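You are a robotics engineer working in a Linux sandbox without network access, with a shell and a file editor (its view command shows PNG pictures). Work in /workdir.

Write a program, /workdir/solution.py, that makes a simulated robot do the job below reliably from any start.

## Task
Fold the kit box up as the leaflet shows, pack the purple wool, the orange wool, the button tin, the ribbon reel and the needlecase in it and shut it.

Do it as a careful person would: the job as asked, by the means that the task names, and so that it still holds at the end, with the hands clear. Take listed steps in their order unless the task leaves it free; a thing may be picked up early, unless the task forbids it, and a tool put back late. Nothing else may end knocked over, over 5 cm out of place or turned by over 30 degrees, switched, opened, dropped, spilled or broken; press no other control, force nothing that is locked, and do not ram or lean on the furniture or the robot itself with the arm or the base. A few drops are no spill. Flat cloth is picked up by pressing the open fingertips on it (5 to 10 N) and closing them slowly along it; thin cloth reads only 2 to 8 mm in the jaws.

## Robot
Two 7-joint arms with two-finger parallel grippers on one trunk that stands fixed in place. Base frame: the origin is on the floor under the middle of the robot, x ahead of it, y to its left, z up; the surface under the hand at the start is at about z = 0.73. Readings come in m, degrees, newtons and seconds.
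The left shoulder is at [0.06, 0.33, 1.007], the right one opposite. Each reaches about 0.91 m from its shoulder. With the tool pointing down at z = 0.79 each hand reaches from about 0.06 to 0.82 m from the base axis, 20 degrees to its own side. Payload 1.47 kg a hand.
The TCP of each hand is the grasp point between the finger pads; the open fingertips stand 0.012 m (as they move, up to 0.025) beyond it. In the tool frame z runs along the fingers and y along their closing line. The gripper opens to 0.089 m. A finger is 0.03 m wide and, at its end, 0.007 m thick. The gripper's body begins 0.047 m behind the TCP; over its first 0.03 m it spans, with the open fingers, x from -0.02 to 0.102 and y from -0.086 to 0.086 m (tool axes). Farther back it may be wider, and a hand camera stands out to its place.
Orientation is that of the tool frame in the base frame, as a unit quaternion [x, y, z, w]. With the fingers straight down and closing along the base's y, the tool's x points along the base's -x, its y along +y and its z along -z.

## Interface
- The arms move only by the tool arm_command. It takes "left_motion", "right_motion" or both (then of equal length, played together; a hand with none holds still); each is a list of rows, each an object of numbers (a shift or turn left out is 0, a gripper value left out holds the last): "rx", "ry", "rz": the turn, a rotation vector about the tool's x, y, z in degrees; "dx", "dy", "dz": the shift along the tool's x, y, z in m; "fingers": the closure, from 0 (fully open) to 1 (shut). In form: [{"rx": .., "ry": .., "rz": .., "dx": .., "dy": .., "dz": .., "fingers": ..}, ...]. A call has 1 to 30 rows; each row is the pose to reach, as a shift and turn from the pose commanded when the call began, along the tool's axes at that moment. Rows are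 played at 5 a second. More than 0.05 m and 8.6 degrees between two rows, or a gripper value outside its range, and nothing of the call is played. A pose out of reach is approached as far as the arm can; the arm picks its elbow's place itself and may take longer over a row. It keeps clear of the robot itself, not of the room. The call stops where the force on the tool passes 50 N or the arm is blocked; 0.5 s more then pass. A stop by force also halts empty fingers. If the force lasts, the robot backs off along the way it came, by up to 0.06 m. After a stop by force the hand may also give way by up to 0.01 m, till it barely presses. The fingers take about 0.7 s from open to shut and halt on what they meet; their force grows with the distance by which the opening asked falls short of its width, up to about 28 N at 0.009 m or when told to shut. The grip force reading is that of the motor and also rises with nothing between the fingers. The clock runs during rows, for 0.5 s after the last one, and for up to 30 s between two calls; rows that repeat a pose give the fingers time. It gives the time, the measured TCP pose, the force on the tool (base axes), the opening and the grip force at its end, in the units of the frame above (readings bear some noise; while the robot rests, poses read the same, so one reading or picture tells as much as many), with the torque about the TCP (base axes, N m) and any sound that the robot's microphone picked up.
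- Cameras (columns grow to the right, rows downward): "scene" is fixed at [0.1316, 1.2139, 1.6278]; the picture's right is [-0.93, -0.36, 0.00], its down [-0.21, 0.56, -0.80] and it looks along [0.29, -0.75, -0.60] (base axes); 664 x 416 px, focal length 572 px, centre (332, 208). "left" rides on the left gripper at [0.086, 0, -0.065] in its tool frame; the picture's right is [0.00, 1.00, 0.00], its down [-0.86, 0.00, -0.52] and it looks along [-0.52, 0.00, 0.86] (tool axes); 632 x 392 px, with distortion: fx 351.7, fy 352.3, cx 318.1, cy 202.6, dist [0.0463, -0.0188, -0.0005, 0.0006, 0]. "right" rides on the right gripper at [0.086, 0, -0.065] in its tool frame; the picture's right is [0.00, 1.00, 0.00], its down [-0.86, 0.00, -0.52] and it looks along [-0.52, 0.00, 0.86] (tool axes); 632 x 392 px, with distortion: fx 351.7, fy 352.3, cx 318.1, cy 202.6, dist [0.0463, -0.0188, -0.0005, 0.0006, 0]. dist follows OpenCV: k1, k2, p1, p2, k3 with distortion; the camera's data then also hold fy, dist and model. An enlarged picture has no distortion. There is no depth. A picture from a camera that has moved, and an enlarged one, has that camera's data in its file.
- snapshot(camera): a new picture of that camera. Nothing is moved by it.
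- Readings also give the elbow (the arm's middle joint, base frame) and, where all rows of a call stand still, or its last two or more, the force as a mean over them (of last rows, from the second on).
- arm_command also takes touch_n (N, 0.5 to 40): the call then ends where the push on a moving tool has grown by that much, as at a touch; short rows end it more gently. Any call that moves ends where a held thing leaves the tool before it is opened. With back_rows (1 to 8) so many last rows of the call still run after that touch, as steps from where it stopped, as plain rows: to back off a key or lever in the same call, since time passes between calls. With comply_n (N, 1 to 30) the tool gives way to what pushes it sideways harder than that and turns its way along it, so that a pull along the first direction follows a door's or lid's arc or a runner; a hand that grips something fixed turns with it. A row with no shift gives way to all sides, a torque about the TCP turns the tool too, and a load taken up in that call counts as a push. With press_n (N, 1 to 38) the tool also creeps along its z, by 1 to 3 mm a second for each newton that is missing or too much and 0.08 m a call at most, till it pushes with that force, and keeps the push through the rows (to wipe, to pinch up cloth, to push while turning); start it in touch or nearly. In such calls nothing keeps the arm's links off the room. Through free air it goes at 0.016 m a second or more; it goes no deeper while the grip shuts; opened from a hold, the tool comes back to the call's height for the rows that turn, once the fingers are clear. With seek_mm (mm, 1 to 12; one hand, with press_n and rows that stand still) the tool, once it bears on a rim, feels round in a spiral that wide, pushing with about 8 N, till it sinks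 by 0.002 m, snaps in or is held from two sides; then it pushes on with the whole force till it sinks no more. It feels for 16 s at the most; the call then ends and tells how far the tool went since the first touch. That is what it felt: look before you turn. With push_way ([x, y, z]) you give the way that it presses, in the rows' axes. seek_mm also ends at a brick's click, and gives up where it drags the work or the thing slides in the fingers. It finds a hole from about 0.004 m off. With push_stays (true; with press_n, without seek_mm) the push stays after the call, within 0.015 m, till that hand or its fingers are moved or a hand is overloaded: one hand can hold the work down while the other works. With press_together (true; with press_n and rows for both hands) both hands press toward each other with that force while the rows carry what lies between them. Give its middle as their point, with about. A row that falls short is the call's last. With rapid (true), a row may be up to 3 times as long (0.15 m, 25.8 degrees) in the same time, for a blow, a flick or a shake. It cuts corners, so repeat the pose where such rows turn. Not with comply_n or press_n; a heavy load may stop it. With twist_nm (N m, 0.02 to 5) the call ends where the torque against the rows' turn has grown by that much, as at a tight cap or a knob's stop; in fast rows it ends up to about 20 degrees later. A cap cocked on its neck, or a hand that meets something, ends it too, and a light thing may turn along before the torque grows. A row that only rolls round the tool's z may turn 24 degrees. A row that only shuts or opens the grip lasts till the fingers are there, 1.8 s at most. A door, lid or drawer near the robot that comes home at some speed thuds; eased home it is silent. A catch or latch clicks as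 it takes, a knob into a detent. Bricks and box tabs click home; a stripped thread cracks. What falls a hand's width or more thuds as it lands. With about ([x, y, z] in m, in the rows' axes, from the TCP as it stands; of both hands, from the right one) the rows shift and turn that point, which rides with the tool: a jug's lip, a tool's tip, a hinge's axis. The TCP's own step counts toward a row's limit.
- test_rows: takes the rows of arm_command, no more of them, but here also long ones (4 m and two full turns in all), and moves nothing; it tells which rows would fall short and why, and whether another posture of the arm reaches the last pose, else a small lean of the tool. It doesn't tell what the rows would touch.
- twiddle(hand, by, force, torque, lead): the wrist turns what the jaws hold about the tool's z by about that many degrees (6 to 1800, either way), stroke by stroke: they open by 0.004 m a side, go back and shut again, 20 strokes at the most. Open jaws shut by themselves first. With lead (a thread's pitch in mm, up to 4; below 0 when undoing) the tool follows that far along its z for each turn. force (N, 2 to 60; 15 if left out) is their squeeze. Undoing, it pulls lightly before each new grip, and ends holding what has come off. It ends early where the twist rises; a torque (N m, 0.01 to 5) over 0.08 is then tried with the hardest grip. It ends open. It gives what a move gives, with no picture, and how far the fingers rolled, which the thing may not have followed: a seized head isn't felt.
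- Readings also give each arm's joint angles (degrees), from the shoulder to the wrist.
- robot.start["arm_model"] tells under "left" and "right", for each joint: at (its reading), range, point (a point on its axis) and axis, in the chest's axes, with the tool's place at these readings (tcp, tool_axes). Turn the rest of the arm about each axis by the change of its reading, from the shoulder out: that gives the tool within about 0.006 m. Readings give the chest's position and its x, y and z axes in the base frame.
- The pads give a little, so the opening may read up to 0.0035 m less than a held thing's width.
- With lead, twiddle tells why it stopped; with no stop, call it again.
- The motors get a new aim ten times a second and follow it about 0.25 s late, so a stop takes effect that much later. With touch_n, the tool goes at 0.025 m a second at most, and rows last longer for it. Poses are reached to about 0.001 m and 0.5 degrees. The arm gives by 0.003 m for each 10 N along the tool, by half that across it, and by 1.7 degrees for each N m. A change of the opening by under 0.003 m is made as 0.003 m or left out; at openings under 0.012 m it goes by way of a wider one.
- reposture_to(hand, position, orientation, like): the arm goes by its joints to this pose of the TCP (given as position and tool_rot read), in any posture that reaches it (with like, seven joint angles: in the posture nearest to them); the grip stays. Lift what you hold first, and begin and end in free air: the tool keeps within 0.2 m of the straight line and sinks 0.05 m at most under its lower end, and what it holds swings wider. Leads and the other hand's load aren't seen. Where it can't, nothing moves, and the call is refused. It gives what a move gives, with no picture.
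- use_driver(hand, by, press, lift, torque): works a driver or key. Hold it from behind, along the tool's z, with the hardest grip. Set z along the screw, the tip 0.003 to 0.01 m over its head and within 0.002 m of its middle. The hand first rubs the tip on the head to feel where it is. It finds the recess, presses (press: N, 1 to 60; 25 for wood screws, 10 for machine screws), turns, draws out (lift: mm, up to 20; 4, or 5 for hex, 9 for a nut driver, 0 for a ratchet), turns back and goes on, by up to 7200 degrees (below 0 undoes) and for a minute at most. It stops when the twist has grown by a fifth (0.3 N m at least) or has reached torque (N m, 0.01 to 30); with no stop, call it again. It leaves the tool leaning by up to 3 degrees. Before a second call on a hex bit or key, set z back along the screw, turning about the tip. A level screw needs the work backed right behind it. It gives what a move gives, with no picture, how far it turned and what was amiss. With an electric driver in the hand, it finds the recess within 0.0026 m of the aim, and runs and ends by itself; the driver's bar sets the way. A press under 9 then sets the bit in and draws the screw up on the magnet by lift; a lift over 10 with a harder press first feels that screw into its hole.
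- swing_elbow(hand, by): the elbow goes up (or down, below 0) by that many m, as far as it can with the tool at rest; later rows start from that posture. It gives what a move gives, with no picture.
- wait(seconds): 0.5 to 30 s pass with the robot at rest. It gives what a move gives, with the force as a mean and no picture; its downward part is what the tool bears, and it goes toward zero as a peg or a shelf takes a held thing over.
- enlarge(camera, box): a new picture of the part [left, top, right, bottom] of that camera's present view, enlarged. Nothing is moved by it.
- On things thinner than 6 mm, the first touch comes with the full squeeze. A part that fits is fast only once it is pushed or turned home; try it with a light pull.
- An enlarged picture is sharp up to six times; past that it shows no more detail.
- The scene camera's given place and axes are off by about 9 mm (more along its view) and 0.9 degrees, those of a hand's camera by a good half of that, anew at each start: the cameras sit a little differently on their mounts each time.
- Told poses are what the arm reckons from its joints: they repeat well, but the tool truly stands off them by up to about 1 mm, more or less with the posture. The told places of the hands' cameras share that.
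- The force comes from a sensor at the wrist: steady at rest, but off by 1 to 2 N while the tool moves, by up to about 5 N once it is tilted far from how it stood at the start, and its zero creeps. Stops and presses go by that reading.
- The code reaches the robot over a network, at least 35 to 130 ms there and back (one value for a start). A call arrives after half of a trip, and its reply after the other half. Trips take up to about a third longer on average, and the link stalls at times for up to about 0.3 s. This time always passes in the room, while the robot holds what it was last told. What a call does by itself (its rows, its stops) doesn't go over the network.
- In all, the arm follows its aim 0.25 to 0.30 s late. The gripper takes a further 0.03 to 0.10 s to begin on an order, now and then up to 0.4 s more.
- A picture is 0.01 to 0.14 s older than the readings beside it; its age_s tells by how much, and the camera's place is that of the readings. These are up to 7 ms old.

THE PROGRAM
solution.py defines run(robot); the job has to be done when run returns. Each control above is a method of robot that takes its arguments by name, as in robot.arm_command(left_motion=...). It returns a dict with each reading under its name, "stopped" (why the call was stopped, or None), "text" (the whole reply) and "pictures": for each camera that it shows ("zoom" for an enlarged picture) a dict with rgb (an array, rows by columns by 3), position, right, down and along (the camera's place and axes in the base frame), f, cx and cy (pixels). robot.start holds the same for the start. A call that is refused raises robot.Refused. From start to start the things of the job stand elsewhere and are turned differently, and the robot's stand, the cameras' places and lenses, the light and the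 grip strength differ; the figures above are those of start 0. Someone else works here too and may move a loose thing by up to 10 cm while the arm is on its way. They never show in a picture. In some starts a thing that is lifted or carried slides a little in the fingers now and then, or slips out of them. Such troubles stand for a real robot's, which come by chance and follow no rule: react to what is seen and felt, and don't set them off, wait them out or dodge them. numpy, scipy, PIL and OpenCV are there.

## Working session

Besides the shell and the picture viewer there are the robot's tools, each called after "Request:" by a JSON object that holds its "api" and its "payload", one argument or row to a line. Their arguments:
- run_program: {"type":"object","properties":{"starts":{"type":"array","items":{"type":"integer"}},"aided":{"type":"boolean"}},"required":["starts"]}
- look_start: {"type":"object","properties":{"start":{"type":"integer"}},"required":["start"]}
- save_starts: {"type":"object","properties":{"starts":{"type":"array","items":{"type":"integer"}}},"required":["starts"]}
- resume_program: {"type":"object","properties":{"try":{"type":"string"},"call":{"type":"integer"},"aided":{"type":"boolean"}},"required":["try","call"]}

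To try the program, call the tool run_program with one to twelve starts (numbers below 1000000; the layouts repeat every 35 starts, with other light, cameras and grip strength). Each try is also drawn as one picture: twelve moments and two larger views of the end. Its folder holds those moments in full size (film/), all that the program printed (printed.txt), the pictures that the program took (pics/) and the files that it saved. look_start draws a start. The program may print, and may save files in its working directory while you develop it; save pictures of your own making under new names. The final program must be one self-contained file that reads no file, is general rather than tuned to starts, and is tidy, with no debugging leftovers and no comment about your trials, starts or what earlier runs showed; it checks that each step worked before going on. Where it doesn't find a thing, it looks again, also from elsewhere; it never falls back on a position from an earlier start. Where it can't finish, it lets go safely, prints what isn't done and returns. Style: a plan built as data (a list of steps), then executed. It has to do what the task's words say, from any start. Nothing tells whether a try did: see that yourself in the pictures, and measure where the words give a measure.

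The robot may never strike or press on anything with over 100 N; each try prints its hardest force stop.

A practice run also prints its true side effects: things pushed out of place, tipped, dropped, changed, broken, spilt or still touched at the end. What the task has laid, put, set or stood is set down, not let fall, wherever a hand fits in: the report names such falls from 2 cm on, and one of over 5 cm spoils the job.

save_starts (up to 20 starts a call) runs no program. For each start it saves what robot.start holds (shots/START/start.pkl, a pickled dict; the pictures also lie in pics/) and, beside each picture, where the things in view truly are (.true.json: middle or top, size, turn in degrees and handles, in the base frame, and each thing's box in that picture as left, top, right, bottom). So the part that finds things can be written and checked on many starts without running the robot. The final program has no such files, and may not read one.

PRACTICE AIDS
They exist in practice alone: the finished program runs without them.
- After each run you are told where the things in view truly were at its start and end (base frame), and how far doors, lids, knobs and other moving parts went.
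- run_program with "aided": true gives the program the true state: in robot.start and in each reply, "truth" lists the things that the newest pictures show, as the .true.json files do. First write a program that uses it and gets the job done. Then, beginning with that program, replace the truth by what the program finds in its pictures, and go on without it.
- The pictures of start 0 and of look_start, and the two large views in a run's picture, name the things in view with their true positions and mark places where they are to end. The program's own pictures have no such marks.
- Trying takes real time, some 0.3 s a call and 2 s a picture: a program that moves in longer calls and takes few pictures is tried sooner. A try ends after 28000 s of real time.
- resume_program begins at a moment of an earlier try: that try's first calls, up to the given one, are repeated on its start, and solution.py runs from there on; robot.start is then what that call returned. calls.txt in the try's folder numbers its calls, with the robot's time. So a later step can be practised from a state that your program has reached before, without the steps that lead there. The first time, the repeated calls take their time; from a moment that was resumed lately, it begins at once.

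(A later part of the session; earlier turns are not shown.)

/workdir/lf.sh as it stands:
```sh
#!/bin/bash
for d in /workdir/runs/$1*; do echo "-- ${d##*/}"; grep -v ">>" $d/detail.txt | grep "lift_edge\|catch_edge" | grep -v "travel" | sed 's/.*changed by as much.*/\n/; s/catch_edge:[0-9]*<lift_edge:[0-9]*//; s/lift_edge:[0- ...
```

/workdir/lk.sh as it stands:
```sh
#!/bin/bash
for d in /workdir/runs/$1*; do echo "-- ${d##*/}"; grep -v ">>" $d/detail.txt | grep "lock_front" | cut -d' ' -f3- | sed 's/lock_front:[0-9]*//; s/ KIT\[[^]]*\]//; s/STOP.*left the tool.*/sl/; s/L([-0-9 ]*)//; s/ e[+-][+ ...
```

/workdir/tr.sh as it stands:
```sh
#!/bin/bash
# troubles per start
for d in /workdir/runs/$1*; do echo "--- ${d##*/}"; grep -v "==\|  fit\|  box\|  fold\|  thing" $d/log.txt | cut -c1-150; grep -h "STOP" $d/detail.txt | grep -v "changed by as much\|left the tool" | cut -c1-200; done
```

Request:
{"api": "run_program", "payload": {
  "starts": [10,16,3,6,8,12,14,17],
  "aided": true
}}

```text
start 10: the program ran to its end; ended at 891 s after 483 calls; force stops 0; side effects: none; picture: runs/075_start10/film.png
truly, at the start (base frame, m): kit box middle [0.537, 0.155, 0.731], turned 118.0 degrees; purple wool middle [0.639, -0.044, 0.739], turned 102.0 degrees; kit box inside top [0.536, 0.154, 0.733], turned 118.0 degrees; orange wool middle [0.731, -0.183, 0.739], turned -156.0 degrees; button tin middle [0.517, -0.191, 0.739], turned -148.0 degrees; ribbon reel middle [0.718, -0.042, 0.738], turned -95.0 degrees; needlecase middle [0.874, -0.13, 0.738], turned 12.0 degrees; kit box right back ear middle [0.391, 0.214, 0.731], turned to 0.0 degrees (shut 90.0, open 0.0); kit box back wall middle [0.448, 0.107, 0.731], turned to -0.0 degrees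 (shut 90.0, open 0.0); kit box right side middle [0.48, 0.262, 0.731], turned to 0.0 degrees (shut 90.0, open 0.0); kit box right lid wing middle [0.308, 0.158, 0.731], turned to 0.0 degrees (shut 90.0, open 0.0); kit box lid middle [0.363, 0.062, 0.731], turned to 0.0 degrees (shut 90.0, open 0.0); kit box right front ear middle [0.57, 0.31, 0.731], turned to -0.0 degrees (shut 90.0, open 0.0); kit box front wall middle [0.626, 0.203, 0.731], turned to -0.0 degrees (shut 90.0, open 0.0); kit box left back ear middle [0.505, 0.001, 0.731], turned to 0.0 degrees (shut 90.0, open 0.0); kit box lid flap middle [0.282, 0.019, 0.731], turned to 0.0 degrees (shut 90.0, open 0.0)
truly, at the end (base frame, m): kit box middle [0.468, 0.163, 0.731], turned -3.0 degrees; purple wool middle [0.416, 0.137, 0.742], turned 87.0 degrees; kit box inside top [0.468, 0.165, 0.733], turned -3.0 degrees; needlecase middle [0.523, 0.14, 0.741], turned -93.0 degrees; kit box left back ear middle [0.403, 0.24, 0.756], turned to 89.4 degrees (shut 90.0, open 0.0); kit box back wall middle [0.472, 0.241, 0.756], turned to 87.4 degrees (shut 90.0, open 0.0); kit box lid middle [0.468, 0.17, 0.781], turned to 91.9 degrees (shut 90.0, open 0.0); kit box left lid wing middle [0.376, 0.172, 0.763], turned to 89.6 degrees (shut 90.0, open 0.0); kit box right back ear middle [0.54, 0.233, 0.756], turned to 89.4 degrees (shut 90.0, open 0.0); kit box left side middle [0.372, 0.168, 0.756], turned to 90.2 degrees (shut 90.0, open 0.0); kit box wall top middle [0.464, 0.09, 0.781], turned to 89.9 degrees (shut 90.0, open 0.0); kit box front wall middle [0.464, 0.086, 0.756], turned to 89.4 degrees (shut 90.0, open 0.0); kit box left front ear middle [0.397, 0.093, 0.756], turned to 89.6 degrees (shut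 90.0, open 0.0); kit box lid flap middle [0.465, 0.098, 0.762], turned to 87.6 degrees (shut 90.0, open 0.0); kit box inner wall middle [0.464, 0.094, 0.756], turned to 89.3 degrees (shut 90.0, open 0.0); kit box right front ear middle [0.531, 0.086, 0.756], turned to 89.6 degrees (shut 90.0, open 0.0)
truly, parts that move: kit box right back ear turns from 90 (shut) to 0 (open) degrees: 0 at the start, -78.9 to 152.4 on the way, 89.4 at the end; kit box back wall turns from 90 (shut) to 0 (open) degrees: -0 at the start, -0 to 90.5 on the way, 87.4 at the end; kit box right side turns from 90 (shut) to 0 (open) degrees: 0 at the start, -0.1 to 161.3 on the way, 90.3 at the end; kit box right lid wing turns from 90 (shut) to 0 (open) degrees: 0 at the start, 0 to 172 on the way, 89.4 at the end; kit box lid turns from 90 (shut) to 0 (open) degrees: 0 at the start, -2.8 to 91.9 on the way, 91.9 at the end; kit box right front ear turns from 90 (shut) to 0 (open) degrees: -0 at the start, -78.8 to 153.8 on the way, 89.6 at the end; kit box front wall turns from 90 (shut) to 0 (open) degrees: -0 at the start, -0 to 90.6 on the way, 89.4 at the end; kit box left back ear turns from 90 (shut) to 0 (open) degrees: 0 at the start, -77.6 to 151.4 on the way, 89.4 at the end

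start 16: the program ran to its end; ended at 824 s after 436 calls; force stops 0; side effects: none; picture: runs/075_start16/film.png
truly, at the start (base frame, m): kit box middle [0.57, 0.187, 0.731], turned 30.0 degrees; purple wool middle [0.53, -0.093, 0.739], turned 173.0 degrees; kit box inside top [0.569, 0.189, 0.733], turned 30.0 degrees; orange wool middle [0.803, -0.264, 0.739], turned 130.0 degrees; button tin middle [0.715, -0.093, 0.739], turned -111.0 degrees; ribbon reel middle [0.611, -0.195, 0.738], turned -128.0 degrees; needlecase middle [0.869, -0.177, 0.738], turned 90.0 degrees; kit box left back ear middle [0.415, 0.214, 0.731], turned to 0.0 degrees (shut 90.0, open 0.0); kit box left side middle [0.465, 0.127, 0.731], turned to 0.0 degrees (shut 90.0, open 0.0); kit box back wall middle [0.52, 0.275, 0.731], turned to -0.0 degrees (shut 90.0, open 0.0); kit box left lid wing middle [0.374, 0.306, 0.731], turned to 0.0 degrees (shut 90.0, open 0.0); kit box lid middle [0.472, 0.358, 0.731], turned to 0.0 degrees (shut 90.0, open 0.0); kit box left front ear middle [0.516, 0.038, 0.731], turned to -0.0 degrees (shut 90.0, open 0.0); kit box front wall middle [0.621, 0.1, 0.731], turned to -0.0 degrees (shut 90.0, open 0.0); kit box right back ear middle [0.625, 0.335, 0.731], turned to 0.0 degrees (shut 90.0, open 0.0); kit box wall top middle [0.635, 0.075, 0.731], turned to -0.0 degrees (shut 90.0, open 0.0)
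truly, at the end (base frame, m): kit box middle [0.476, 0.164, 0.731], turned -3.0 degrees; purple wool middle [0.426, 0.139, 0.742], turned 88.0 degrees; kit box inside top [0.476, 0.166, 0.733], turned -3.0 degrees; needlecase middle [0.531, 0.142, 0.741], turned 88.0 degrees; kit box left back ear middle [0.411, 0.241, 0.756], turned to 89.4 degrees (shut 90.0, open 0.0); kit box back wall middle [0.48, 0.242, 0.756], turned to 87.4 degrees (shut 90.0, open 0.0); kit box left lid wing middle [0.384, 0.172, 0.762], turned to 89.3 degrees (shut 90.0, open 0.0); kit box lid middle [0.476, 0.171, 0.781], turned to 92.3 degrees (shut 90.0, open 0.0); kit box right back ear middle [0.548, 0.234, 0.756], turned to 89.4 degrees (shut 90.0, open 0.0); kit box left side middle [0.379, 0.169, 0.756], turned to 89.9 degrees (shut 90.0, open 0.0); kit box wall top middle [0.472, 0.09, 0.781], turned to 89.2 degrees (shut 90.0, open 0.0); kit box front wall middle [0.472, 0.087, 0.756], turned to 89.4 degrees (shut 90.0, open 0.0); kit box left front ear middle [0.405, 0.094, 0.756], turned to 89.6 degrees (shut 90.0, open 0.0); kit box inner wall middle [0.473, 0.094, 0.757], turned to 90.0 degrees (shut 90.0, open 0.0); kit box lid flap middle [0.473, 0.099, 0.761], turned to 87.3 degrees (shut 90.0, open 0.0); heddle block middle [0.5, 0.69, 0.75], turned -90.0 degrees
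truly, parts that move: kit box left back ear turns from 90 (shut) to 0 (open) degrees: 0 at the start, -77.3 to 150.7 on the way, 89.4 at the end; kit box left side turns from 90 (shut) to 0 (open) degrees: 0 at the start, 0 to 160.6 on the way, 89.9 at the end; kit box back wall turns from 90 (shut) to 0 (open) degrees: -0 at the start, -0 to 90.5 on the way, 87.4 at the end; kit box left lid wing turns from 90 (shut) to 0 (open) degrees: 0 at the start, 0 to 172 on the way, 89.3 at the end; kit box lid turns from 90 (shut) to 0 (open) degrees: 0 at the start, -2.5 to 92.3 on the way, 92.3 at the end; kit box left front ear turns from 90 (shut) to 0 (open) degrees: -0 at the start, -77.4 to 151.6 on the way, 89.6 at the end; kit box front wall turns from 90 (shut) to 0 (open) degrees: -0 at the start, -0 to 90.6 on the way, 89.4 at the end; kit box right back ear turns from 90 (shut) to 0 (open) degrees: 0 at the start, -78.8 to 152.1 on the way, 89.4 at the end

start 3: the program ran to its end; ended at 939 s after 505 calls; force stops 0; side effects: none; picture: runs/075_start3/film.png
truly, at the start (base frame, m): kit box middle [0.485, 0.256, 0.731], turned 55.0 degrees; purple wool middle [0.551, -0.111, 0.739], turned -124.0 degrees; kit box inside top [0.484, 0.257, 0.733], turned 55.0 degrees; orange wool middle [0.579, 0.026, 0.739], turned -35.0 degrees; button tin middle [0.413, 0.03, 0.739], turned 120.0 degrees; ribbon reel middle [0.762, -0.016, 0.738], turned -66.0 degrees; needlecase middle [0.491, 0.008, 0.738], turned -92.0 degrees; kit box left front ear middle [0.5, 0.098, 0.731], turned to -0.0 degrees (shut 90.0, open 0.0); kit box back wall middle [0.402, 0.314, 0.731], turned to -0.0 degrees (shut 90.0, open 0.0); kit box left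 back ear middle [0.333, 0.215, 0.731], turned to 0.0 degrees (shut 90.0, open 0.0); kit box left side middle [0.416, 0.157, 0.731], turned to 0.0 degrees (shut 90.0, open 0.0); kit box lid middle [0.324, 0.369, 0.731], turned to 0.0 degrees (shut 90.0, open 0.0); kit box left lid wing middle [0.258, 0.28, 0.731], turned to 0.0 degrees (shut 90.0, open 0.0); kit box inner wall middle [0.613, 0.166, 0.731], turned to -0.0 degrees (shut 90.0, open 0.0); kit box right back ear middle [0.472, 0.413, 0.731], turned to 0.0 degrees (shut 90.0, open 0.0); kit box wall top middle [0.591, 0.182, 0.731], turned to -0.0 degrees (shut 90.0, open 0.0)
truly, at the end (base frame, m): kit box middle [0.475, 0.166, 0.731], turned -2.0 degrees; purple wool middle [0.425, 0.138, 0.742], turned 88.0 degrees; kit box inside top [0.475, 0.168, 0.733], turned -2.0 degrees; orange wool middle [0.482, 0.138, 0.742], turned -92.0 degrees; ribbon reel middle [0.436, 0.206, 0.741], turned 170.0 degrees; kit box left back ear middle [0.408, 0.242, 0.756], turned to 89.4 degrees (shut 90.0, open 0.0); kit box back wall middle [0.477, 0.244, 0.756], turned to 87.4 degrees (shut 90.0, open 0.0); kit box left lid wing middle [0.383, 0.173, 0.761], turned to 89.6 degrees (shut 90.0, open 0.0); kit box lid middle [0.475, 0.173, 0.78], turned to 93.1 degrees (shut 90.0, open 0.0); kit box right back ear middle [0.546, 0.238, 0.756], turned to 89.4 degrees (shut 90.0, open 0.0); kit box left side middle [0.378, 0.169, 0.756], turned to 89.9 degrees (shut 90.0, open 0.0); kit box wall top middle [0.473, 0.093, 0.781], turned to 86.6 degrees (shut 90.0, open 0.0); kit box front wall middle [0.472, 0.089, 0.756], turned to 89.4 degrees (shut 90.0, open 0.0); kit box left front ear middle [0.405, 0.095, 0.756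], turned to 89.6 degrees (shut 90.0, open 0.0); kit box inner wall middle [0.473, 0.097, 0.757], turned to 92.5 degrees (shut 90.0, open 0.0); kit box lid flap middle [0.473, 0.101, 0.759], turned to 86.5 degrees (shut 90.0, open 0.0)
truly, parts that move: kit box left front ear turns from 90 (shut) to 0 (open) degrees: -0 at the start, -77.3 to 152.5 on the way, 89.6 at the end; kit box back wall turns from 90 (shut) to 0 (open) degrees: -0 at the start, -0 to 90.5 on the way, 87.4 at the end; kit box left back ear turns from 90 (shut) to 0 (open) degrees: 0 at the start, -77.2 to 151.4 on the way, 89.4 at the end; kit box left side turns from 90 (shut) to 0 (open) degrees: 0 at the start, 0 to 160.6 on the way, 89.9 at the end; kit box lid turns from 90 (shut) to 0 (open) degrees: 0 at the start, -1.9 to 93.1 on the way, 93.1 at the end; kit box left lid wing turns from 90 (shut) to 0 (open) degrees: 0 at the start, 0 to 172 on the way, 89.6 at the end; kit box inner wall turns from 90 (shut) to 0 (open) degrees: -0 at the start, -0 to 109 on the way, 92.5 at the end; kit box right back ear turns from 90 (shut) to 0 (open) degrees: 0 at the start, -78.1 to 152.5 on the way, 89.4 at the end

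start 6: the program ran to its end; ended at 912 s after 472 calls; force stops 0; side effects: none; picture: runs/075_start6/film.png
truly, at the start (base frame, m): kit box middle [0.567, 0.165, 0.731], turned 125.0 degrees; purple wool middle [0.823, -0.2, 0.739], turned -36.0 degrees; kit box inside top [0.566, 0.164, 0.733], turned 125.0 degrees; orange wool middle [0.566, -0.246, 0.739], turned 44.0 degrees; button tin middle [0.562, -0.085, 0.739], turned -52.0 degrees; ribbon reel middle [0.705, -0.165, 0.738], turned 30.0 degrees; needlecase middle [0.717, -0.055, 0.738], turned -47.0 degrees; kit box right back ear middle [0.415, 0.205, 0.731], turned to 0.0 degrees (shut 90.0, open 0.0); kit box back wall middle [0.485, 0.106, 0.731], turned to -0.0 degrees (shut 90.0, open 0.0); kit box right lid wing middle [0.34, 0.139, 0.731], turned to 0.0 degrees (shut 90.0, open 0.0); kit box lid middle [0.406, 0.051, 0.731], turned to 0.0 degrees (shut 90.0, open 0.0); kit box right side middle [0.497, 0.264, 0.731], turned to 0.0 degrees (shut 90.0, open 0.0); kit box lid flap middle [0.332, -0.002, 0.731], turned to 0.0 degrees (shut 90.0, open 0.0); kit box left back ear middle [0.555, 0.008, 0.731], turned to 0.0 degrees (shut 90.0, open 0.0); kit box left lid wing middle [0.468, -0.041, 0.731], turned to 0.0 degrees (shut 90.0, open 0.0); kit box right front ear middle [0.581, 0.323, 0.731], turned to -0.0 degrees (shut 90.0, open 0.0)
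truly, at the end (base frame, m): kit box middle [0.468, 0.158, 0.731], turned -3.0 degrees; kit box inside top [0.468, 0.159, 0.733], turned -3.0 degrees; button tin middle [0.492, 0.196, 0.742], turned -172.0 degrees; kit box left back ear middle [0.403, 0.235, 0.756], turned to 89.4 degrees (shut 90.0, open 0.0); kit box back wall middle [0.473, 0.235, 0.756], turned to 87.5 degrees (shut 90.0, open 0.0); kit box left lid wing middle [0.376, 0.167, 0.761], turned to 89.3 degrees (shut 90.0, open 0.0); kit box lid middle [0.469, 0.165, 0.779], turned to 93.5 degrees (shut 90.0, open 0.0); kit box right back ear middle [0.541, 0.227, 0.756], turned to 89.4 degrees (shut 90.0, open 0.0); kit box left side middle [0.372, 0.163, 0.756], turned to 89.9 degrees (shut 90.0, open 0.0); kit box wall top middle [0.464, 0.084, 0.781], turned to 88.1 degrees (shut 90.0, open 0.0); kit box front wall middle [0.464, 0.081, 0.756], turned to 89.4 degrees (shut 90.0, open 0.0); kit box left front ear middle [0.397, 0.088, 0.756], turned to 89.6 degrees (shut 90.0, open 0.0); kit box inner wall middle [0.464, 0.088, 0.757], turned to 91.1 degrees (shut 90.0, open 0.0); kit box lid flap middle [0.464, 0.092, 0.758], turned to 86.2 degrees (shut 90.0, open 0.0); kit box right front ear middle [0.531, 0.08, 0.756], turned to 89.6 degrees (shut 90.0, open 0.0); kit box right lid wing middle [0.56, 0.157, 0.761], turned to 89.2 degrees (shut 90.0, open 0.0)
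truly, parts that move: kit box right back ear turns from 90 (shut) to 0 (open) degrees: 0 at the start, -78.5 to 151.8 on the way, 89.4 at the end; kit box back wall turns from 90 (shut) to 0 (open) degrees: -0 at the start, -0.1 to 90.5 on the way, 87.5 at the end; kit box right lid wing turns from 90 (shut) to 0 (open) degrees: 0 at the start, 0 to 172 on the way, 89.2 at the end; kit box lid turns from 90 (shut) to 0 (open) degrees: 0 at the start, -3.5 to 93.5 on the way, 93.5 at the end; kit box right side turns from 90 (shut) to 0 (open) degrees: 0 at the start, -0.1 to 161 on the way, 90 at the end; kit box lid flap turns from 90 (shut) to 0 (open) degrees: 0 at the start, -1 to 117.8 on the way, 86.2 at the end; kit box left back ear turns from 90 (shut) to 0 (open) degrees: 0 at the start, -78.1 to 150.7 on the way, 89.4 at the end; kit box left lid wing turns from 90 (shut) to 0 (open) degrees: 0 at the start, 0 to 172 on the way, 89.3 at the end

start 8: the program ran to its end; ended at 789 s after 434 calls; force stops 0; side effects: none; picture: runs/075_start8/film.png
truly, at the start (base frame, m): kit box middle [0.447, 0.132, 0.731], turned 24.0 degrees; purple wool middle [0.614, -0.101, 0.739], turned 137.0 degrees; kit box inside top [0.446, 0.134, 0.733], turned 24.0 degrees; orange wool middle [0.764, -0.165, 0.739], turned -13.0 degrees; button tin middle [0.55, -0.238, 0.739], turned 137.0 degrees; ribbon reel middle [0.687, -0.264, 0.738], turned 145.0 degrees; needlecase middle [0.83, -0.079, 0.738], turned 155.0 degrees; kit box front wall middle [0.488, 0.039, 0.731], turned to -0.0 degrees (shut 90.0, open 0.0); kit box wall top middle [0.499, 0.014, 0.731], turned to -0.0 degrees (shut 90.0, open 0.0); kit box left side middle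 [0.336, 0.083, 0.731], turned to 0.0 degrees (shut 90.0, open 0.0); kit box back wall middle [0.406, 0.225, 0.731], turned to -0.0 degrees (shut 90.0, open 0.0); kit box right side middle [0.558, 0.181, 0.731], turned to 0.0 degrees (shut 90.0, open 0.0); kit box inner wall middle [0.51, -0.011, 0.731], turned to -0.0 degrees (shut 90.0, open 0.0); kit box left front ear middle [0.377, -0.01, 0.731], turned to -0.0 degrees (shut 90.0, open 0.0); kit box right front ear middle [0.599, 0.087, 0.731], turned to -0.0 degrees (shut 90.0, open 0.0); kit box left back ear middle [0.296, 0.176, 0.731], turned to 0.0 degrees (shut 90.0, open 0.0)
truly, at the end (base frame, m): kit box middle [0.466, 0.166, 0.731], turned -2.0 degrees; purple wool middle [0.416, 0.14, 0.742], turned 88.0 degrees; kit box inside top [0.466, 0.168, 0.733], turned -2.0 degrees; needlecase middle [0.52, 0.144, 0.741], turned 88.0 degrees; kit box left back ear middle [0.4, 0.242, 0.756], turned to 89.4 degrees (shut 90.0, open 0.0); kit box back wall middle [0.469, 0.244, 0.756], turned to 87.4 degrees (shut 90.0, open 0.0); kit box lid middle [0.466, 0.173, 0.781], turned to 92.5 degrees (shut 90.0, open 0.0); kit box left lid wing middle [0.374, 0.174, 0.762], turned to 89.3 degrees (shut 90.0, open 0.0); kit box right back ear middle [0.538, 0.237, 0.756], turned to 89.4 degrees (shut 90.0, open 0.0); kit box left side middle [0.37, 0.17, 0.756], turned to 89.9 degrees (shut 90.0, open 0.0); kit box wall top middle [0.463, 0.093, 0.781], turned to 88.5 degrees (shut 90.0, open 0.0); kit box front wall middle [0.463, 0.089, 0.756], turned to 89.4 degrees (shut 90.0, open 0.0); kit box left front ear middle [0.396, 0.095, 0.756], turned to 89.6 degrees (shut 90.0, open 0.0); kit box inner wall middle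 [0.463, 0.096, 0.757], turned to 90.6 degrees (shut 90.0, open 0.0); kit box lid flap middle [0.463, 0.101, 0.761], turned to 87.1 degrees (shut 90.0, open 0.0); kit box right lid wing middle [0.558, 0.166, 0.762], turned to 89.1 degrees (shut 90.0, open 0.0)
truly, parts that move: kit box front wall turns from 90 (shut) to 0 (open) degrees: -0 at the start, -0 to 90.6 on the way, 89.4 at the end; kit box wall top turns from 90 (shut) to 0 (open) degrees: -0 at the start, -0.1 to 98.5 on the way, 88.5 at the end; kit box left side turns from 90 (shut) to 0 (open) degrees: 0 at the start, 0 to 160.6 on the way, 89.9 at the end; kit box back wall turns from 90 (shut) to 0 (open) degrees: -0 at the start, -0 to 90.5 on the way, 87.4 at the end; kit box right side turns from 90 (shut) to 0 (open) degrees: 0 at the start, 0 to 161.1 on the way, 89.9 at the end; kit box inner wall turns from 90 (shut) to 0 (open) degrees: -0 at the start, -0 to 109.3 on the way, 90.6 at the end; kit box left front ear turns from 90 (shut) to 0 (open) degrees: -0 at the start, -77.3 to 153.2 on the way, 89.6 at the end; kit box right front ear turns from 90 (shut) to 0 (open) degrees: -0 at the start, -78.8 to 154 on the way, 89.6 at the end

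start 12: the program ran to its end; ended at 836 s after 449 calls; force stops 0; side effects: none; picture: runs/075_start12/film.png
truly, at the start (base frame, m): kit box middle [0.512, 0.186, 0.731], turned -18.0 degrees; purple wool middle [0.44, -0.111, 0.739], turned 158.0 degrees; kit box inside top [0.512, 0.188, 0.733], turned -18.0 degrees; orange wool middle [0.705, 0.017, 0.739], turned -129.0 degrees; button tin middle [0.851, -0.05, 0.739], turned -49.0 degrees; ribbon reel middle [0.74, -0.098, 0.738], turned -21.0 degrees; needlecase middle [0.667, -0.195, 0.738], turned -68.0 degrees; kit box left side middle [0.396, 0.224, 0.731], turned to 0.0 degrees (shut 90.0, open 0.0); kit box left back ear middle [0.428, 0.319, 0.731], turned to 0.0 degrees (shut 90.0, open 0.0); kit box back wall middle [0.543, 0.283, 0.731], turned to -0.0 degrees (shut 90.0, open 0.0); kit box front wall middle [0.481, 0.09, 0.731], turned to -0.0 degrees (shut 90.0, open 0.0); kit box left front ear middle [0.365, 0.126, 0.731], turned to -0.0 degrees (shut 90.0, open 0.0); kit box wall top middle [0.472, 0.063, 0.731], turned to -0.0 degrees (shut 90.0, open 0.0); kit box inner wall middle [0.464, 0.037, 0.731], turned to -0.0 degrees (shut 90.0, open 0.0); kit box right side middle [0.627, 0.149, 0.731], turned to 0.0 degrees (shut 90.0, open 0.0); kit box left lid wing middle [0.468, 0.411, 0.731], turned to 0.0 degrees (shut 90.0, open 0.0)
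truly, at the end (base frame, m): kit box middle [0.477, 0.171, 0.731], turned -8.0 degrees; kit box inside top [0.477, 0.172, 0.733], turned -8.0 degrees; orange wool middle [0.481, 0.142, 0.742], turned 82.0 degrees; button tin middle [0.507, 0.206, 0.742], turned -166.0 degrees; kit box left back ear middle [0.419, 0.253, 0.756], turned to 89.4 degrees (shut 90.0, open 0.0); kit box back wall middle [0.488, 0.248, 0.756], turned to 87.4 degrees (shut 90.0, open 0.0); kit box left lid wing middle [0.386, 0.187, 0.762], turned to 89.6 degrees (shut 90.0, open 0.0); kit box left side middle [0.381, 0.184, 0.756], turned to 89.9 degrees (shut 90.0, open 0.0); kit box lid middle [0.478, 0.178, 0.781], turned to 92.4 degrees (shut 90.0, open 0.0); kit box right back ear middle [0.555, 0.234, 0.756], turned to 89.4 degrees (shut 90.0, open 0.0); kit box wall top middle [0.467, 0.098, 0.781], turned to 87.8 degrees (shut 90.0, open 0.0); kit box front wall middle [0.467, 0.094, 0.756], turned to 89.4 degrees (shut 90.0, open 0.0); kit box inner wall middle [0.468, 0.101, 0.757], turned to 91.4 degrees (shut 90.0, open 0.0); kit box lid flap middle [0.468, 0.106, 0.761], turned to 87.2 degrees (shut 90.0, open 0.0); kit box left front ear middle [0.4, 0.107, 0.756], turned to 89.6 degrees (shut 90.0, open 0.0); kit box right front ear middle [0.534, 0.089, 0.756], turned to 89.6 degrees (shut 90.0, open 0.0)
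truly, parts that move: kit box left side turns from 90 (shut) to 0 (open) degrees: 0 at the start, 0 to 160.6 on the way, 89.9 at the end; kit box left back ear turns from 90 (shut) to 0 (open) degrees: 0 at the start, -77.2 to 151.4 on the way, 89.4 at the end; kit box back wall turns from 90 (shut) to 0 (open) degrees: -0 at the start, -0 to 90.5 on the way, 87.4 at the end; kit box front wall turns from 90 (shut) to 0 (open) degrees: -0 at the start, -0 to 90.6 on the way, 89.4 at the end; kit box left front ear turns from 90 (shut) to 0 (open) degrees: -0 at the start, -77.2 to 152.8 on the way, 89.6 at the end; kit box wall top turns from 90 (shut) to 0 (open) degrees: -0 at the start, -0.1 to 98.7 on the way, 87.8 at the end; kit box inner wall turns from 90 (shut) to 0 (open) degrees: -0 at the start, -0 to 109.2 on the way, 91.4 at the end; kit box right side turns from 90 (shut) to 0 (open) degrees: 0 at the start, 0 to 161 on the way, 90.3 at the end

start 14: the program ran to its end; ended at 870 s after 456 calls; force stops 0; side effects: none; picture: runs/075_start14/film.png
truly, at the start (base frame, m): kit box middle [0.566, 0.161, 0.731], turned -26.0 degrees; purple wool middle [0.462, -0.076, 0.739], turned 3.0 degrees; kit box inside top [0.566, 0.162, 0.733], turned -26.0 degrees; orange wool middle [0.616, -0.23, 0.739], turned 149.0 degrees; button tin middle [0.543, -0.128, 0.739], turned 64.0 degrees; ribbon reel middle [0.752, -0.09, 0.738], turned 126.0 degrees; needlecase middle [0.836, -0.148, 0.738], turned -101.0 degrees; kit box left front ear middle [0.412, 0.123, 0.731], turned to -0.0 degrees (shut 90.0, open 0.0); kit box left side middle [0.457, 0.215, 0.731], turned to 0.0 degrees (shut 90.0, open 0.0); kit box front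 wall middle [0.52, 0.07, 0.731], turned to -0.0 degrees (shut 90.0, open 0.0); kit box wall top middle [0.508, 0.045, 0.731], turned to -0.0 degrees (shut 90.0, open 0.0); kit box inner wall middle [0.496, 0.021, 0.731], turned to -0.0 degrees (shut 90.0, open 0.0); kit box left back ear middle [0.502, 0.305, 0.731], turned to 0.0 degrees (shut 90.0, open 0.0); kit box back wall middle [0.611, 0.251, 0.731], turned to -0.0 degrees (shut 90.0, open 0.0); kit box right front ear middle [0.628, 0.015, 0.731], turned to -0.0 degrees (shut 90.0, open 0.0); kit box right side middle [0.674, 0.107, 0.731], turned to 0.0 degrees (shut 90.0, open 0.0)
truly, at the end (base frame, m): kit box middle [0.477, 0.169, 0.731], turned -5.0 degrees; kit box inside top [0.477, 0.17, 0.733], turned -5.0 degrees; ribbon reel middle [0.438, 0.21, 0.741], turned 12.0 degrees; needlecase middle [0.531, 0.144, 0.741], turned 85.0 degrees; kit box left back ear middle [0.415, 0.248, 0.756], turned to 89.4 degrees (shut 90.0, open 0.0); kit box back wall middle [0.484, 0.246, 0.756], turned to 87.4 degrees (shut 90.0, open 0.0); kit box left lid wing middle [0.385, 0.181, 0.763], turned to 89.7 degrees (shut 90.0, open 0.0); kit box lid middle [0.477, 0.176, 0.781], turned to 92.0 degrees (shut 90.0, open 0.0); kit box left side middle [0.38, 0.178, 0.756], turned to 89.9 degrees (shut 90.0, open 0.0); kit box right back ear middle [0.552, 0.235, 0.756], turned to 89.4 degrees (shut 90.0, open 0.0); kit box wall top middle [0.47, 0.095, 0.78], turned to 90.6 degrees (shut 90.0, open 0.0); kit box front wall middle [0.469, 0.092, 0.756], turned to 89.4 degrees (shut 90.0, open 0.0); kit box left front ear middle [0.403, 0.102, 0.756], turned to 89.6 degrees (shut 90.0, open 0.0); kit box lid flap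 middle [0.47, 0.104, 0.762], turned to 87.6 degrees (shut 90.0, open 0.0); kit box inner wall middle [0.47, 0.099, 0.756], turned to 88.6 degrees (shut 90.0, open 0.0); kit box right front ear middle [0.537, 0.089, 0.756], turned to 89.6 degrees (shut 90.0, open 0.0)
truly, parts that move: kit box left front ear turns from 90 (shut) to 0 (open) degrees: -0 at the start, -76.6 to 151.5 on the way, 89.6 at the end; kit box left side turns from 90 (shut) to 0 (open) degrees: 0 at the start, -0.1 to 160.4 on the way, 89.9 at the end; kit box front wall turns from 90 (shut) to 0 (open) degrees: -0 at the start, -0 to 90.6 on the way, 89.4 at the end; kit box wall top turns from 90 (shut) to 0 (open) degrees: -0 at the start, -0.1 to 98.5 on the way, 90.6 at the end; kit box inner wall turns from 90 (shut) to 0 (open) degrees: -0 at the start, -0 to 108.9 on the way, 88.6 at the end; kit box left back ear turns from 90 (shut) to 0 (open) degrees: 0 at the start, -76.5 to 152.4 on the way, 89.4 at the end; kit box back wall turns from 90 (shut) to 0 (open) degrees: -0 at the start, -0.1 to 90.5 on the way, 87.4 at the end; kit box right front ear turns from 90 (shut) to 0 (open) degrees: -0 at the start, -78.7 to 154.2 on the way, 89.6 at the end

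start 17: the program ran to its end; ended at 1000 s after 543 calls; force stops 1, the hardest at 50 N; side effects: none; picture: runs/075_start17/film.png
truly, at the start (base frame, m): kit box middle [0.545, 0.271, 0.731], turned 17.0 degrees; purple wool middle [0.483, -0.046, 0.739], turned 23.0 degrees; kit box inside top [0.545, 0.273, 0.733], turned 17.0 degrees; orange wool middle [0.708, 0.019, 0.739], turned -132.0 degrees; button tin middle [0.61, -0.047, 0.739], turned 79.0 degrees; ribbon reel middle [0.489, 0.045, 0.738], turned 106.0 degrees; needlecase middle [0.806, -0.049, 0.738], turned -110.0 degrees; kit box left back ear middle [0.4, 0.332, 0.731], turned to 0.0 degrees (shut 90.0, open 0.0); kit box left side middle [0.43, 0.236, 0.731], turned to 0.0 degrees (shut 90.0, open 0.0); kit box back wall middle [0.516, 0.368, 0.731], turned to -0.0 degrees (shut 90.0, open 0.0); kit box left lid wing middle [0.381, 0.43, 0.731], turned to 0.0 degrees (shut 90.0, open 0.0); kit box lid middle [0.488, 0.46, 0.731], turned to 0.0 degrees (shut 90.0, open 0.0); kit box left front ear middle [0.46, 0.138, 0.731], turned to -0.0 degrees (shut 90.0, open 0.0); kit box front wall middle [0.575, 0.174, 0.731], turned to -0.0 degrees (shut 90.0, open 0.0); kit box wall top middle [0.583, 0.148, 0.731], turned to -0.0 degrees (shut 90.0, open 0.0); kit box right back ear middle [0.632, 0.403, 0.731], turned to 0.0 degrees (shut 90.0, open 0.0)
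truly, at the end (base frame, m): kit box middle [0.474, 0.165, 0.731], turned -5.0 degrees; purple wool middle [0.422, 0.14, 0.742], turned -95.0 degrees; kit box inside top [0.474, 0.167, 0.733], turned -5.0 degrees; button tin middle [0.5, 0.203, 0.742], turned -45.0 degrees; needlecase middle [0.527, 0.142, 0.741], turned 86.0 degrees; kit box left back ear middle [0.411, 0.244, 0.756], turned to 89.4 degrees (shut 90.0, open 0.0); kit box back wall middle [0.481, 0.242, 0.756], turned to 87.4 degrees (shut 90.0, open 0.0); kit box left lid wing middle [0.383, 0.176, 0.762], turned to 89.6 degrees (shut 90.0, open 0.0); kit box lid middle [0.475, 0.172, 0.781], turned to 92.5 degrees (shut 90.0, open 0.0); kit box left side middle [0.378, 0.173, 0.756], turned to 89.9 degrees (shut 90.0, open 0.0); kit box right back ear middle [0.549, 0.232, 0.756], turned to 89.4 degrees (shut 90.0, open 0.0); kit box wall top middle [0.468, 0.092, 0.781], turned to 87.9 degrees (shut 90.0, open 0.0); kit box front wall middle [0.468, 0.088, 0.756], turned to 89.4 degrees (shut 90.0, open 0.0); kit box left front ear middle [0.401, 0.097, 0.756], turned to 89.6 degrees (shut 90.0, open 0.0); kit box inner wall middle [0.469, 0.095, 0.757], turned to 91.2 degrees (shut 90.0, open 0.0); kit box lid flap middle [0.469, 0.1, 0.761], turned to 87.1 degrees (shut 90.0, open 0.0)
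truly, parts that move: kit box left back ear turns from 90 (shut) to 0 (open) degrees: 0 at the start, -77.5 to 149.9 on the way, 89.4 at the end; kit box left side turns from 90 (shut) to 0 (open) degrees: 0 at the start, 0 to 160.6 on the way, 89.9 at the end; kit box back wall turns from 90 (shut) to 0 (open) degrees: -0 at the start, -0 to 90.5 on the way, 87.4 at the end; kit box left lid wing turns from 90 (shut) to 0 (open) degrees: 0 at the start, 0 to 172 on the way, 89.6 at the end; kit box lid turns from 90 (shut) to 0 (open) degrees: 0 at the start, -3 to 92.5 on the way, 92.5 at the end; kit box left front ear turns from 90 (shut) to 0 (open) degrees: -0 at the start, -77.6 to 154.3 on the way, 89.6 at the end; kit box front wall turns from 90 (shut) to 0 (open) degrees: -0 at the start, -0 to 90.7 on the way, 89.4 at the end; kit box wall top turns from 90 (shut) to 0 (open) degrees: -0 at the start, -0 to 98.2 on the way, 87.9 at the end
```

```bash
cd /workdir; ./tr.sh 075; ./lk.sh 075_start1[06] | cut -c1-900; ./lk.sh 075_start[68] | cut -c1-900
```

```text
--- 075_start10
[68 #42] make room for folding: the ribbon reel is not in the grip
[891 #483] The box is folded, packed and shut.
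[891 #483] end e++=89 bac=87 s+=90 w+=89 lid=92 e+-=90 fro=89 e-+=89 fla=88 w-=90 s-=90 top=90 e--=90 inn=89
--- 075_start12
[836 #449] The box is folded, packed and shut.
[836 #449] end s-=90 e-+=89 bac=87 fro=89 e--=90 top=88 inn=91 s+=90 w-=90 e+-=90 lid=92 fla=87 w+=90 e++=89
--- 075_start14
[870 #456] The box is folded, packed and shut.
[870 #456] end e--=90 s-=90 fro=89 top=91 inn=89 e-+=89 bac=87 e+-=90 s+=90 w-=90 lid=92 fla=88 e++=89 w+=90
--- 075_start16
[824 #436] The box is folded, packed and shut.
[824 #436] end e-+=89 s-=90 bac=87 w-=89 lid=92 e--=90 fro=89 e++=89 top=89 s+=90 w+=89 fla=87 inn=90 e+-=90
--- 075_start17
[228 #138] raise the right side: stopped in row 4 (right hand): the force on the tool passed its limit at 50 N (the readings are from after the stop);
[299 #174] raise the left side: the crease stands at 6 degrees
[637 #342] fold the left wing: the crease stands at 0 degrees
[1000 #543] The box is folded, packed and shut.
[1000 #543] end e-+=89 s-=90 bac=87 w-=90 lid=92 e--=90 fro=89 top=88 e++=89 inn=91 s+=90 e+-=90 fla=87 w+=89
#138 227.7 press:510<pin:609 R(-5 -3 13) w0.0 STOP row 4 (right hand): the force on the tool passed its limit at 50
--- 075_start3
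[703 #365] pack the button tin: the button tin is not in the grip
[776 #414] pack the ribbon reel: the ribbon reel is not in the grip
[938 #505] The box is folded, packed and shut.
[938 #505] end e--=90 bac=87 e-+=89 s-=90 lid=93 w-=90 inn=92 e++=89 top=87 fro=89 s+=90 e+-=90 fla=86 w+=89
--- 075_start6
[912 #472] The box is folded, packed and shut.
[912 #472] end e++=89 bac=88 w+=89 lid=94 s+=90 fla=86 e-+=89 w-=89 e+-=90 fro=89 s-=90 top=88 e--=90 inn=91
--- 075_start8
[789 #433] The box is folded, packed and shut.
[789 #433] end fro=89 top=88 s-=90 bac=87 s+=90 inn=91 e--=90 e+-=90 e-+=89 e++=89 w+=89 lid=92 w-=89 fla=87
-- 075_start10
 R(1 -1 0) w45.2 t22 f90| R(-1 -3 6) w40.8 t38 i24| R(-2 -4 7) w30.0 t48 i28| R(-3 -5 10) w28.3 t63| R(-5 -5 14) w29.6 t80| R(-7 -7 21) w27.9 t98 i35| R(0 -2 10) w20.0 i58| R(0 -1 4) w32.0 i54| R(0 -2 2) w26.4 i63 f89 t96| R(1 -3 2) w20.4 i86 t80| R(2 -3 -2) w9.2 i109 t71| R(4 -1 -6) w9.2| R(-1 -1 0) w13.3 i102 t77| w0.0| w0.0|P R(-7 -3 19) w0.0 t92 i87 f91 heard: click, click|rise:515< w0.0|
-- 075_start16
 R(0 -2 0) w44.7 t23 f90| R(-1 -3 5) w41.2 t38 i19| R(-2 -5 7) w29.3 t48 i23| R(-3 -5 11) w28.4 t60| R(-3 -5 12) w29.6 t83| R(-6 -9 21) w28.7 t98 i29| R(2 0 0) w20.0 i58 sl| R(1 -3 10) w20.0| R(1 -1 4) w31.6 i55| R(2 -2 1) w26.4 i63 t96| R(2 -2 1) w21.2 i84 t82| R(3 -2 -3) w9.3 i109 t71| R(3 0 -6) w9.3| w12.8 i101 t78| w0.0| w0.0|P R(-6 -6 19) w0.0 t90 i89 heard: click, click|rise:515< w0.0|
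-- 075_start6
 R(-2 -1 -0) w45.4 t20 f89| R(-4 -3 5) w40.6 t35 i26| R(-4 -3 8) w29.1 t44 i31| R(-4 -3 9) w27.5 t59| R(-5 -4 10) w28.5 t84| R(-6 -5 18) w28.2 t98 i35| R(-2 -1 0) w19.2 i58 sl| R(-3 -3 13) w19.2| R(-0 0 3) w30.7 i56| R(-0 -0 2) w25.6 i66 t94| R(0 -2 2) w20.8 i84 t82| R(1 -3 -2) w9.3 i109 t72| R(4 2 -6) w9.3| w12.5 i102 t77| w0.0| w0.0|P R(-8 -4 19) w0.0 t90 i90 heard: click, click|rise:515< w0.0|
-- 075_start8
 R(-0 -2 0) w45.5 t22 f90| R(-2 -3 5) w40.7 t38 i23| R(-2 -4 8) w29.6 t48 i26| R(-3 -4 9) w28.1 t64| R(-3 -3 10) w28.5 t88| R(-6 -6 19) w29.2 t98 i34| R(0 -0 9) w20.0 i58| R(-0 -1 4) w31.1 i55| R(0 -2 2) w26.3 i63 t96| R(0 -3 3) w21.1 i83 t82| R(1 -5 -1) w9.2 i109 t71| R(5 1 -6) w9.2| w12.6 i102 t77| w0.0| w0.0|P R(-6 -4 19) w0.0 t90 i89 heard: click, click|rise:515< w0.0|
```

```bash
cd /workdir && ./lf.sh 075 | cut -c1-230 | head -64
```

```text
-- 075_start10
 L(2 -0 4) @-0.3,-0.8|P L(10 -1 0) @-1.4,-0.2|side L(9 -1 6) s+=59|
 L(-2 0 4) @-0.7,-0.7|P L(-9 1 5) @-2.2,-2.0| L(-4 -0 4) @-1.2,-1.4 S1| L(-1 0 1) @-0.9,-1.2 S1|catch_edge L(-6 2 3) @-1.7,-1.4|P L(-10 1 3) @-2.9,-1.9|side L(-11 2 12) s-=61|
 R(-2 -4 3) @1.0,-0.9|P R(-3 -10 5) @-0.0,-1.6| R(-1 -2 2) @1.2,-0.9 S1| R(-3 -7 5) @0.5,-1.0|P R(-3 -10 4) @-0.2,-1.5| R(-3 -10 4) @-0.2,-1.5|P R(-3 -11 4) @1.1,-0.7 S3|P R(-2 -7 3) @0.4,-1.1|P R(-2 -9 4) @-0.3,-1.4|front R(1 -2 
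 L(1 1 4) @-0.2,-0.3|P L(10 2 0) @-1.6,0.3 w+=2|wing L(9 1 6) w+=58|
 L(-3 0 6) @0.9,-0.7|P L(-8 1 8) @-3.2,-2.0| L(-11 2 6) @-3.0,-1.7|P L(-11 1 6) @-3.1,-1.7| L(-10 1 2) @-2.3,-1.2|P L(-11 2 3) @-2.7,-1.5|wing L(-9 -2 11) w-=65|
 L(-0 1 3) @-1.0,-0.3|P L(1 8 1) @-2.9,-1.1|flap L(-4 10 9) fla=59|

-- 075_start12
 L(-0 -1 4) @-0.3,-0.4|P L(10 0 1) @-2.0,0.2 s+=2|side L(9 0 8) s+=59|
 L(-4 0 5) @0.1,-0.9|P L(-9 -1 6) @-0.9,-1.7| L(-10 -1 4) @-0.7,-1.5|P L(-11 -1 4) @-1.1,-1.6|side L(-11 1 11) s-=61|
 R(-2 -4 4) @0.5,-0.1|P R(-2 -9 5) @-0.6,-1.2| R(-3 -11 5) @-0.7,-1.2|P R(-2 -11 5) @-0.8,-1.1| R(-1 -10 4) @-0.8,-1.0|P R(-2 -11 4) @-1.0,-1.0|front R(-1 -4 2) inn=19 top=41 fro=42|
 L(-0 0 4) @-0.2,-0.7|P L(10 1 1) @-2.9,0.6 w+=3|wing L(9 -0 7) w+=60|
 L(-4 1 4) @-0.2,-0.9|P L(-9 1 6) @-1.2,-1.9| L(-3 -0 5) @-0.8,-1.6 S1| L(-2 0 1) @0.1,-0.6 S1|catch_edge L(-7 2 2) @-0.6,-1.2|P L(-10 3 3) @-1.1,-1.6|wing L(-11 -0 13) w-=65|
 L(-3 1 5) @-1.1,-0.5|P L(-1 9 1) @-2.3,-0.8|flap L(-4 10 9) fla=59|

-- 075_start14
 L(2 0 4) @0.2,-0.7|P L(10 -0 0) @-0.9,-0.1 s+=2|side L(9 -0 7) s+=60|
 L(-2 0 4) @-0.4,-0.8|P L(-9 -1 5) @-2.5,-2.1| L(-10 -1 4) @-2.3,-1.8|P L(-11 -1 3) @-2.6,-2.0|side L(-10 1 11) s-=61|
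 R(-2 -5 2) @1.2,-1.0|P R(-2 -9 3) @-0.1,-2.0|front R(-1 -3 1) inn=26 top=28 fro=46|
 L(1 -0 6) @0.4,-0.3|P L(10 0 2) @-1.5,-0.4|wing L(9 -1 8) w+=57|
 L(-3 0 6) @-1.4,-0.5|P L(-9 1 6) @-3.0,-1.3| L(-10 1 4) @-2.8,-1.1|P L(-11 1 4) @-3.0,-1.2|wing L(-10 -1 14) w-=67|
 L(-1 1 5) @-1.3,-0.4|P L(0 9 2) @-3.3,-0.9|flap L(-2 10 9) fla=58|

-- 075_start16
 L(1 -0 4) @-0.3,-0.9|P L(9 -1 0) @-1.9,-0.9|side L(9 1 7) s+=60|
 L(-3 -0 3) @-0.2,-1.0|P L(-9 -2 4) @-1.8,-2.1| L(-11 -2 3) @-1.7,-1.9|P L(-10 -2 3) @-1.7,-1.8|side L(-10 1 10) s-=61|
 R(0 -4 2) @0.0,-0.7|P R(-1 -9 4) @-1.7,-1.9| R(-1 -11 5) @-1.8,-1.9|P R(-1 -11 4) @-2.0,-1.7|front R(1 -3 1) inn=25 top=38 fro=43|
 L(2 -0 3) @-0.7,-0.5|P L(10 -0 0) @-1.8,-0.4|wing L(9 1 6) w+=58|
 L(-4 1 7) @0.8,-0.8|P L(-8 0 8) @-3.0,-1.6| L(-10 0 6) @-2.8,-1.4|P L(-11 1 5) @-3.1,-1.5| L(-11 2 2) @-2.7,-1.1|P L(-11 2 2) @-2.7,-0.9|wing L(-12 -1 12) w-=61|
 L(0 0 3) @-1.2,-0.5|P L(0 8 2) @-4.8,-1.5| L(0 10 1) @-4.8,-1.5|P L(1 11 1) @-4.9,-1.3|flap L(-3 10 8) fla=59|

-- 075_start17
 L(0 1 3) @-0.4,-0.8|P L(10 -0 0) @-2.8,0.8 s+=2|side L(9 0 7) s+=59|
 L(-5 1 4) @1.0,-1.0|P L(-10 0 5) @-0.2,-1.9| L(-2 1 1) @1.1,-1.1 S1| L(-8 -0 3) @0.2,-1.4|P L(-10 0 4) @-0.3,-1.7|side L(-2 1 -0) s-=2 S3|side L(-7 0 -1) s-=5|side s-=0|
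 L(-5 -0 5) @0.4,-0.8|P L(-11 0 6) @-0.1,-1.3| L(-2 0 2) @0.3,-1.0 S1| L(-8 0 4) @0.2,-0.9|P L(-11 1 5) @-0.3,-1.1| L(-10 -0 2) @0.0,-0.8|P L(-11 1 3) @-0.3,-1.0|side L(-9 2 10) s-=64|
 R(1 -4 3) @0.4,-0.6|P R(-1 -9 5) @-0.7,-1.6| R(-1 -10 3) @-0.7,-1.5|P R(-0 -11 3) @-1.0,-1.5|front R(-1 -3 2) inn=23 top=27 fro=49|
 L(-0 -0 4) @-0.0,-1.1|P L(9 1 0) @-3.4,0.2 w+=3|wing L(8 1 7) w+=61|
 L(-5 1 5) @0.0,-1.1|P L(-10 2 7) @-0.5,-1.9| L(-11 2 5) @-0.1,-1.6|P L(-11 2 5) @-0.2,-1.6| L(-10 2 4) @-0.0,-1.5|P L(-11 1 3) @-0.1,-1.5|wing L(-3 -0 0) w-=2 S3|wing L(-7 2 -1) w-=6|wing w-=0|
 L(-4 -0 7) @0.4,-0.6|P L(-10 0 10) @-0.4,-1.2| L(-3 -1 6) @0.5,-0.7 S1| L(-6 1 3) @0.7,0.1|P L(-10 1 4) @0.0,-0.5|wing L(-14 -1 14) w-=60|
 L(-0 1 4) @-0.7,-0.9|P L(2 9 1) @-2.3,-1.2|flap L(-2 11 8) fla=58|

-- 075_start3
 L(2 -0 3) @-0.3,-0.8|P L(9 -1 0) @-1.5,-0.6|side L(9 0 7) s+=59|
 L(-3 0 3) @-0.6,-0.7|P L(-9 -1 5) @-2.0,-1.8| L(-11 -1 2) @-1.9,-1.6|P L(-11 -1 3) @-2.0,-1.5|side L(-11 1 11) s-=59|
 R(-0 -4 3) @-0.1,-0.6|P R(-1 -9 5) @-1.3,-1.7| R(-1 -10 4) @-1.3,-1.6|P R(-1 -10 4) @-1.5,-1.5|front R(1 -3 4) inn=23 top=31 fro=47|
 L(0 1 3) @0.2,-0.3|P L(10 1 1) @-1.7,0.3 w+=2|wing L(9 0 7) w+=59|
 L(-4 -1 7) @0.8,-0.4|P L(-8 1 8) @-2.5,-1.1| L(-10 1 5) @-2.3,-0.8|P L(-11 2 5) @-2.5,-0.9| L(-11 2 5) @-2.5,-0.9|P L(-11 2 4) @-2.3,-0.7|wing L(-13 -0 14) w-=62|
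 L(-1 1 3) @-0.4,-0.4|P L(0 8 1) @-2.6,-0.8|flap L(-3 10 8) fla=59|

-- 075_start6
 L(0 0 4) @-0.3,-0.8|P L(10 -1 0) @-1.8,-0.5|side L(9 0 7) s+=59|
 L(-4 -0 4) @0.0,-0.6|P L(-10 -1 5) @-1.3,-1.8| L(-3 -1 2) @-0.5,-1.1 S1| L(-2 0 1) @0.0,-0.6 S1|catch_edge L(-8 -2 3) @-0.8,-1.0|P L(-10 -2 4) @-1.5,-1.7| L(-10 -1 3) @-1.4,-1.4|P L(-11 -2 2) @-1.5,-1.2|side L(-11 1 12) s-=61|
 R(-0 -3 2) @0.3,-1.0|P R(-2 -9 4) @-1.1,-2.2| R(-2 -10 3) @-1.2,-2.2|P R(-1 -2 1) @-0.2,-1.5 S1|P R(-2 -5 3) @-0.4,-1.3|P R(-2 -9 4) @-1.4,-2.1|front R(-2 -2 0) inn=31 top=34 fro=41|
 L(0 1 3) @-0.1,-0.6|P L(10 1 0) @-2.6,-0.1 w+=2|wing L(8 1 6) w+=59|
 L(-4 1 6) @-0.1,-0.6|P L(-9 2 6) @-1.7,-2.0| L(-11 3 4) @-1.6,-1.8|P L(-11 2 4) @-1.5,-1.8| L(-11 3 3) @-1.5,-1.7|P L(-11 2 3) @-1.5,-1.7|wing L(-11 1 9) w-=61|
 L(-1 1 2) @-0.5,-0.8|P L(-0 9 0) @-2.2,-1.5|flap L(-4 10 8) fla=59|

-- 075_start8
 L(1 0 4) @-0.0,-0.5|P L(10 0 0) @-1.2,-0.3|side L(9 1 7) s+=60|
 L(-3 -0 3) @-0.7,-0.4|P L(-9 -1 5) @-2.1,-1.4| L(-11 -0 3) @-2.1,-1.3|P L(-11 -0 3) @-2.3,-1.3|side L(-11 1 12) s-=61|
 R(-3 -5 5) @1.2,-1.0|P R(-3 -9 5) @0.2,-1.7| R(-2 -10 4) @0.4,-1.4|P R(-2 -11 4) @0.1,-1.5| R(-2 -11 4) @-0.0,-1.5|P R(-2 -11 4) @-0.1,-1.5|front R(-0 -3 1) inn=28 top=34 fro=43|
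 L(1 -0 3) @-0.4,-0.3|P L(10 0 0) @-2.0,-0.2|wing L(9 0 7) w+=58|
 L(-4 -0 8) @-0.2,-0.8|P L(-9 1 8) @-2.4,-1.8| L(-3 -0 7) @-1.6,-1.1 S1| L(-7 2 2) @-1.7,-0.7|P L(-10 2 3) @-2.4,-1.3|wing L(-11 -0 13) w-=65|
```

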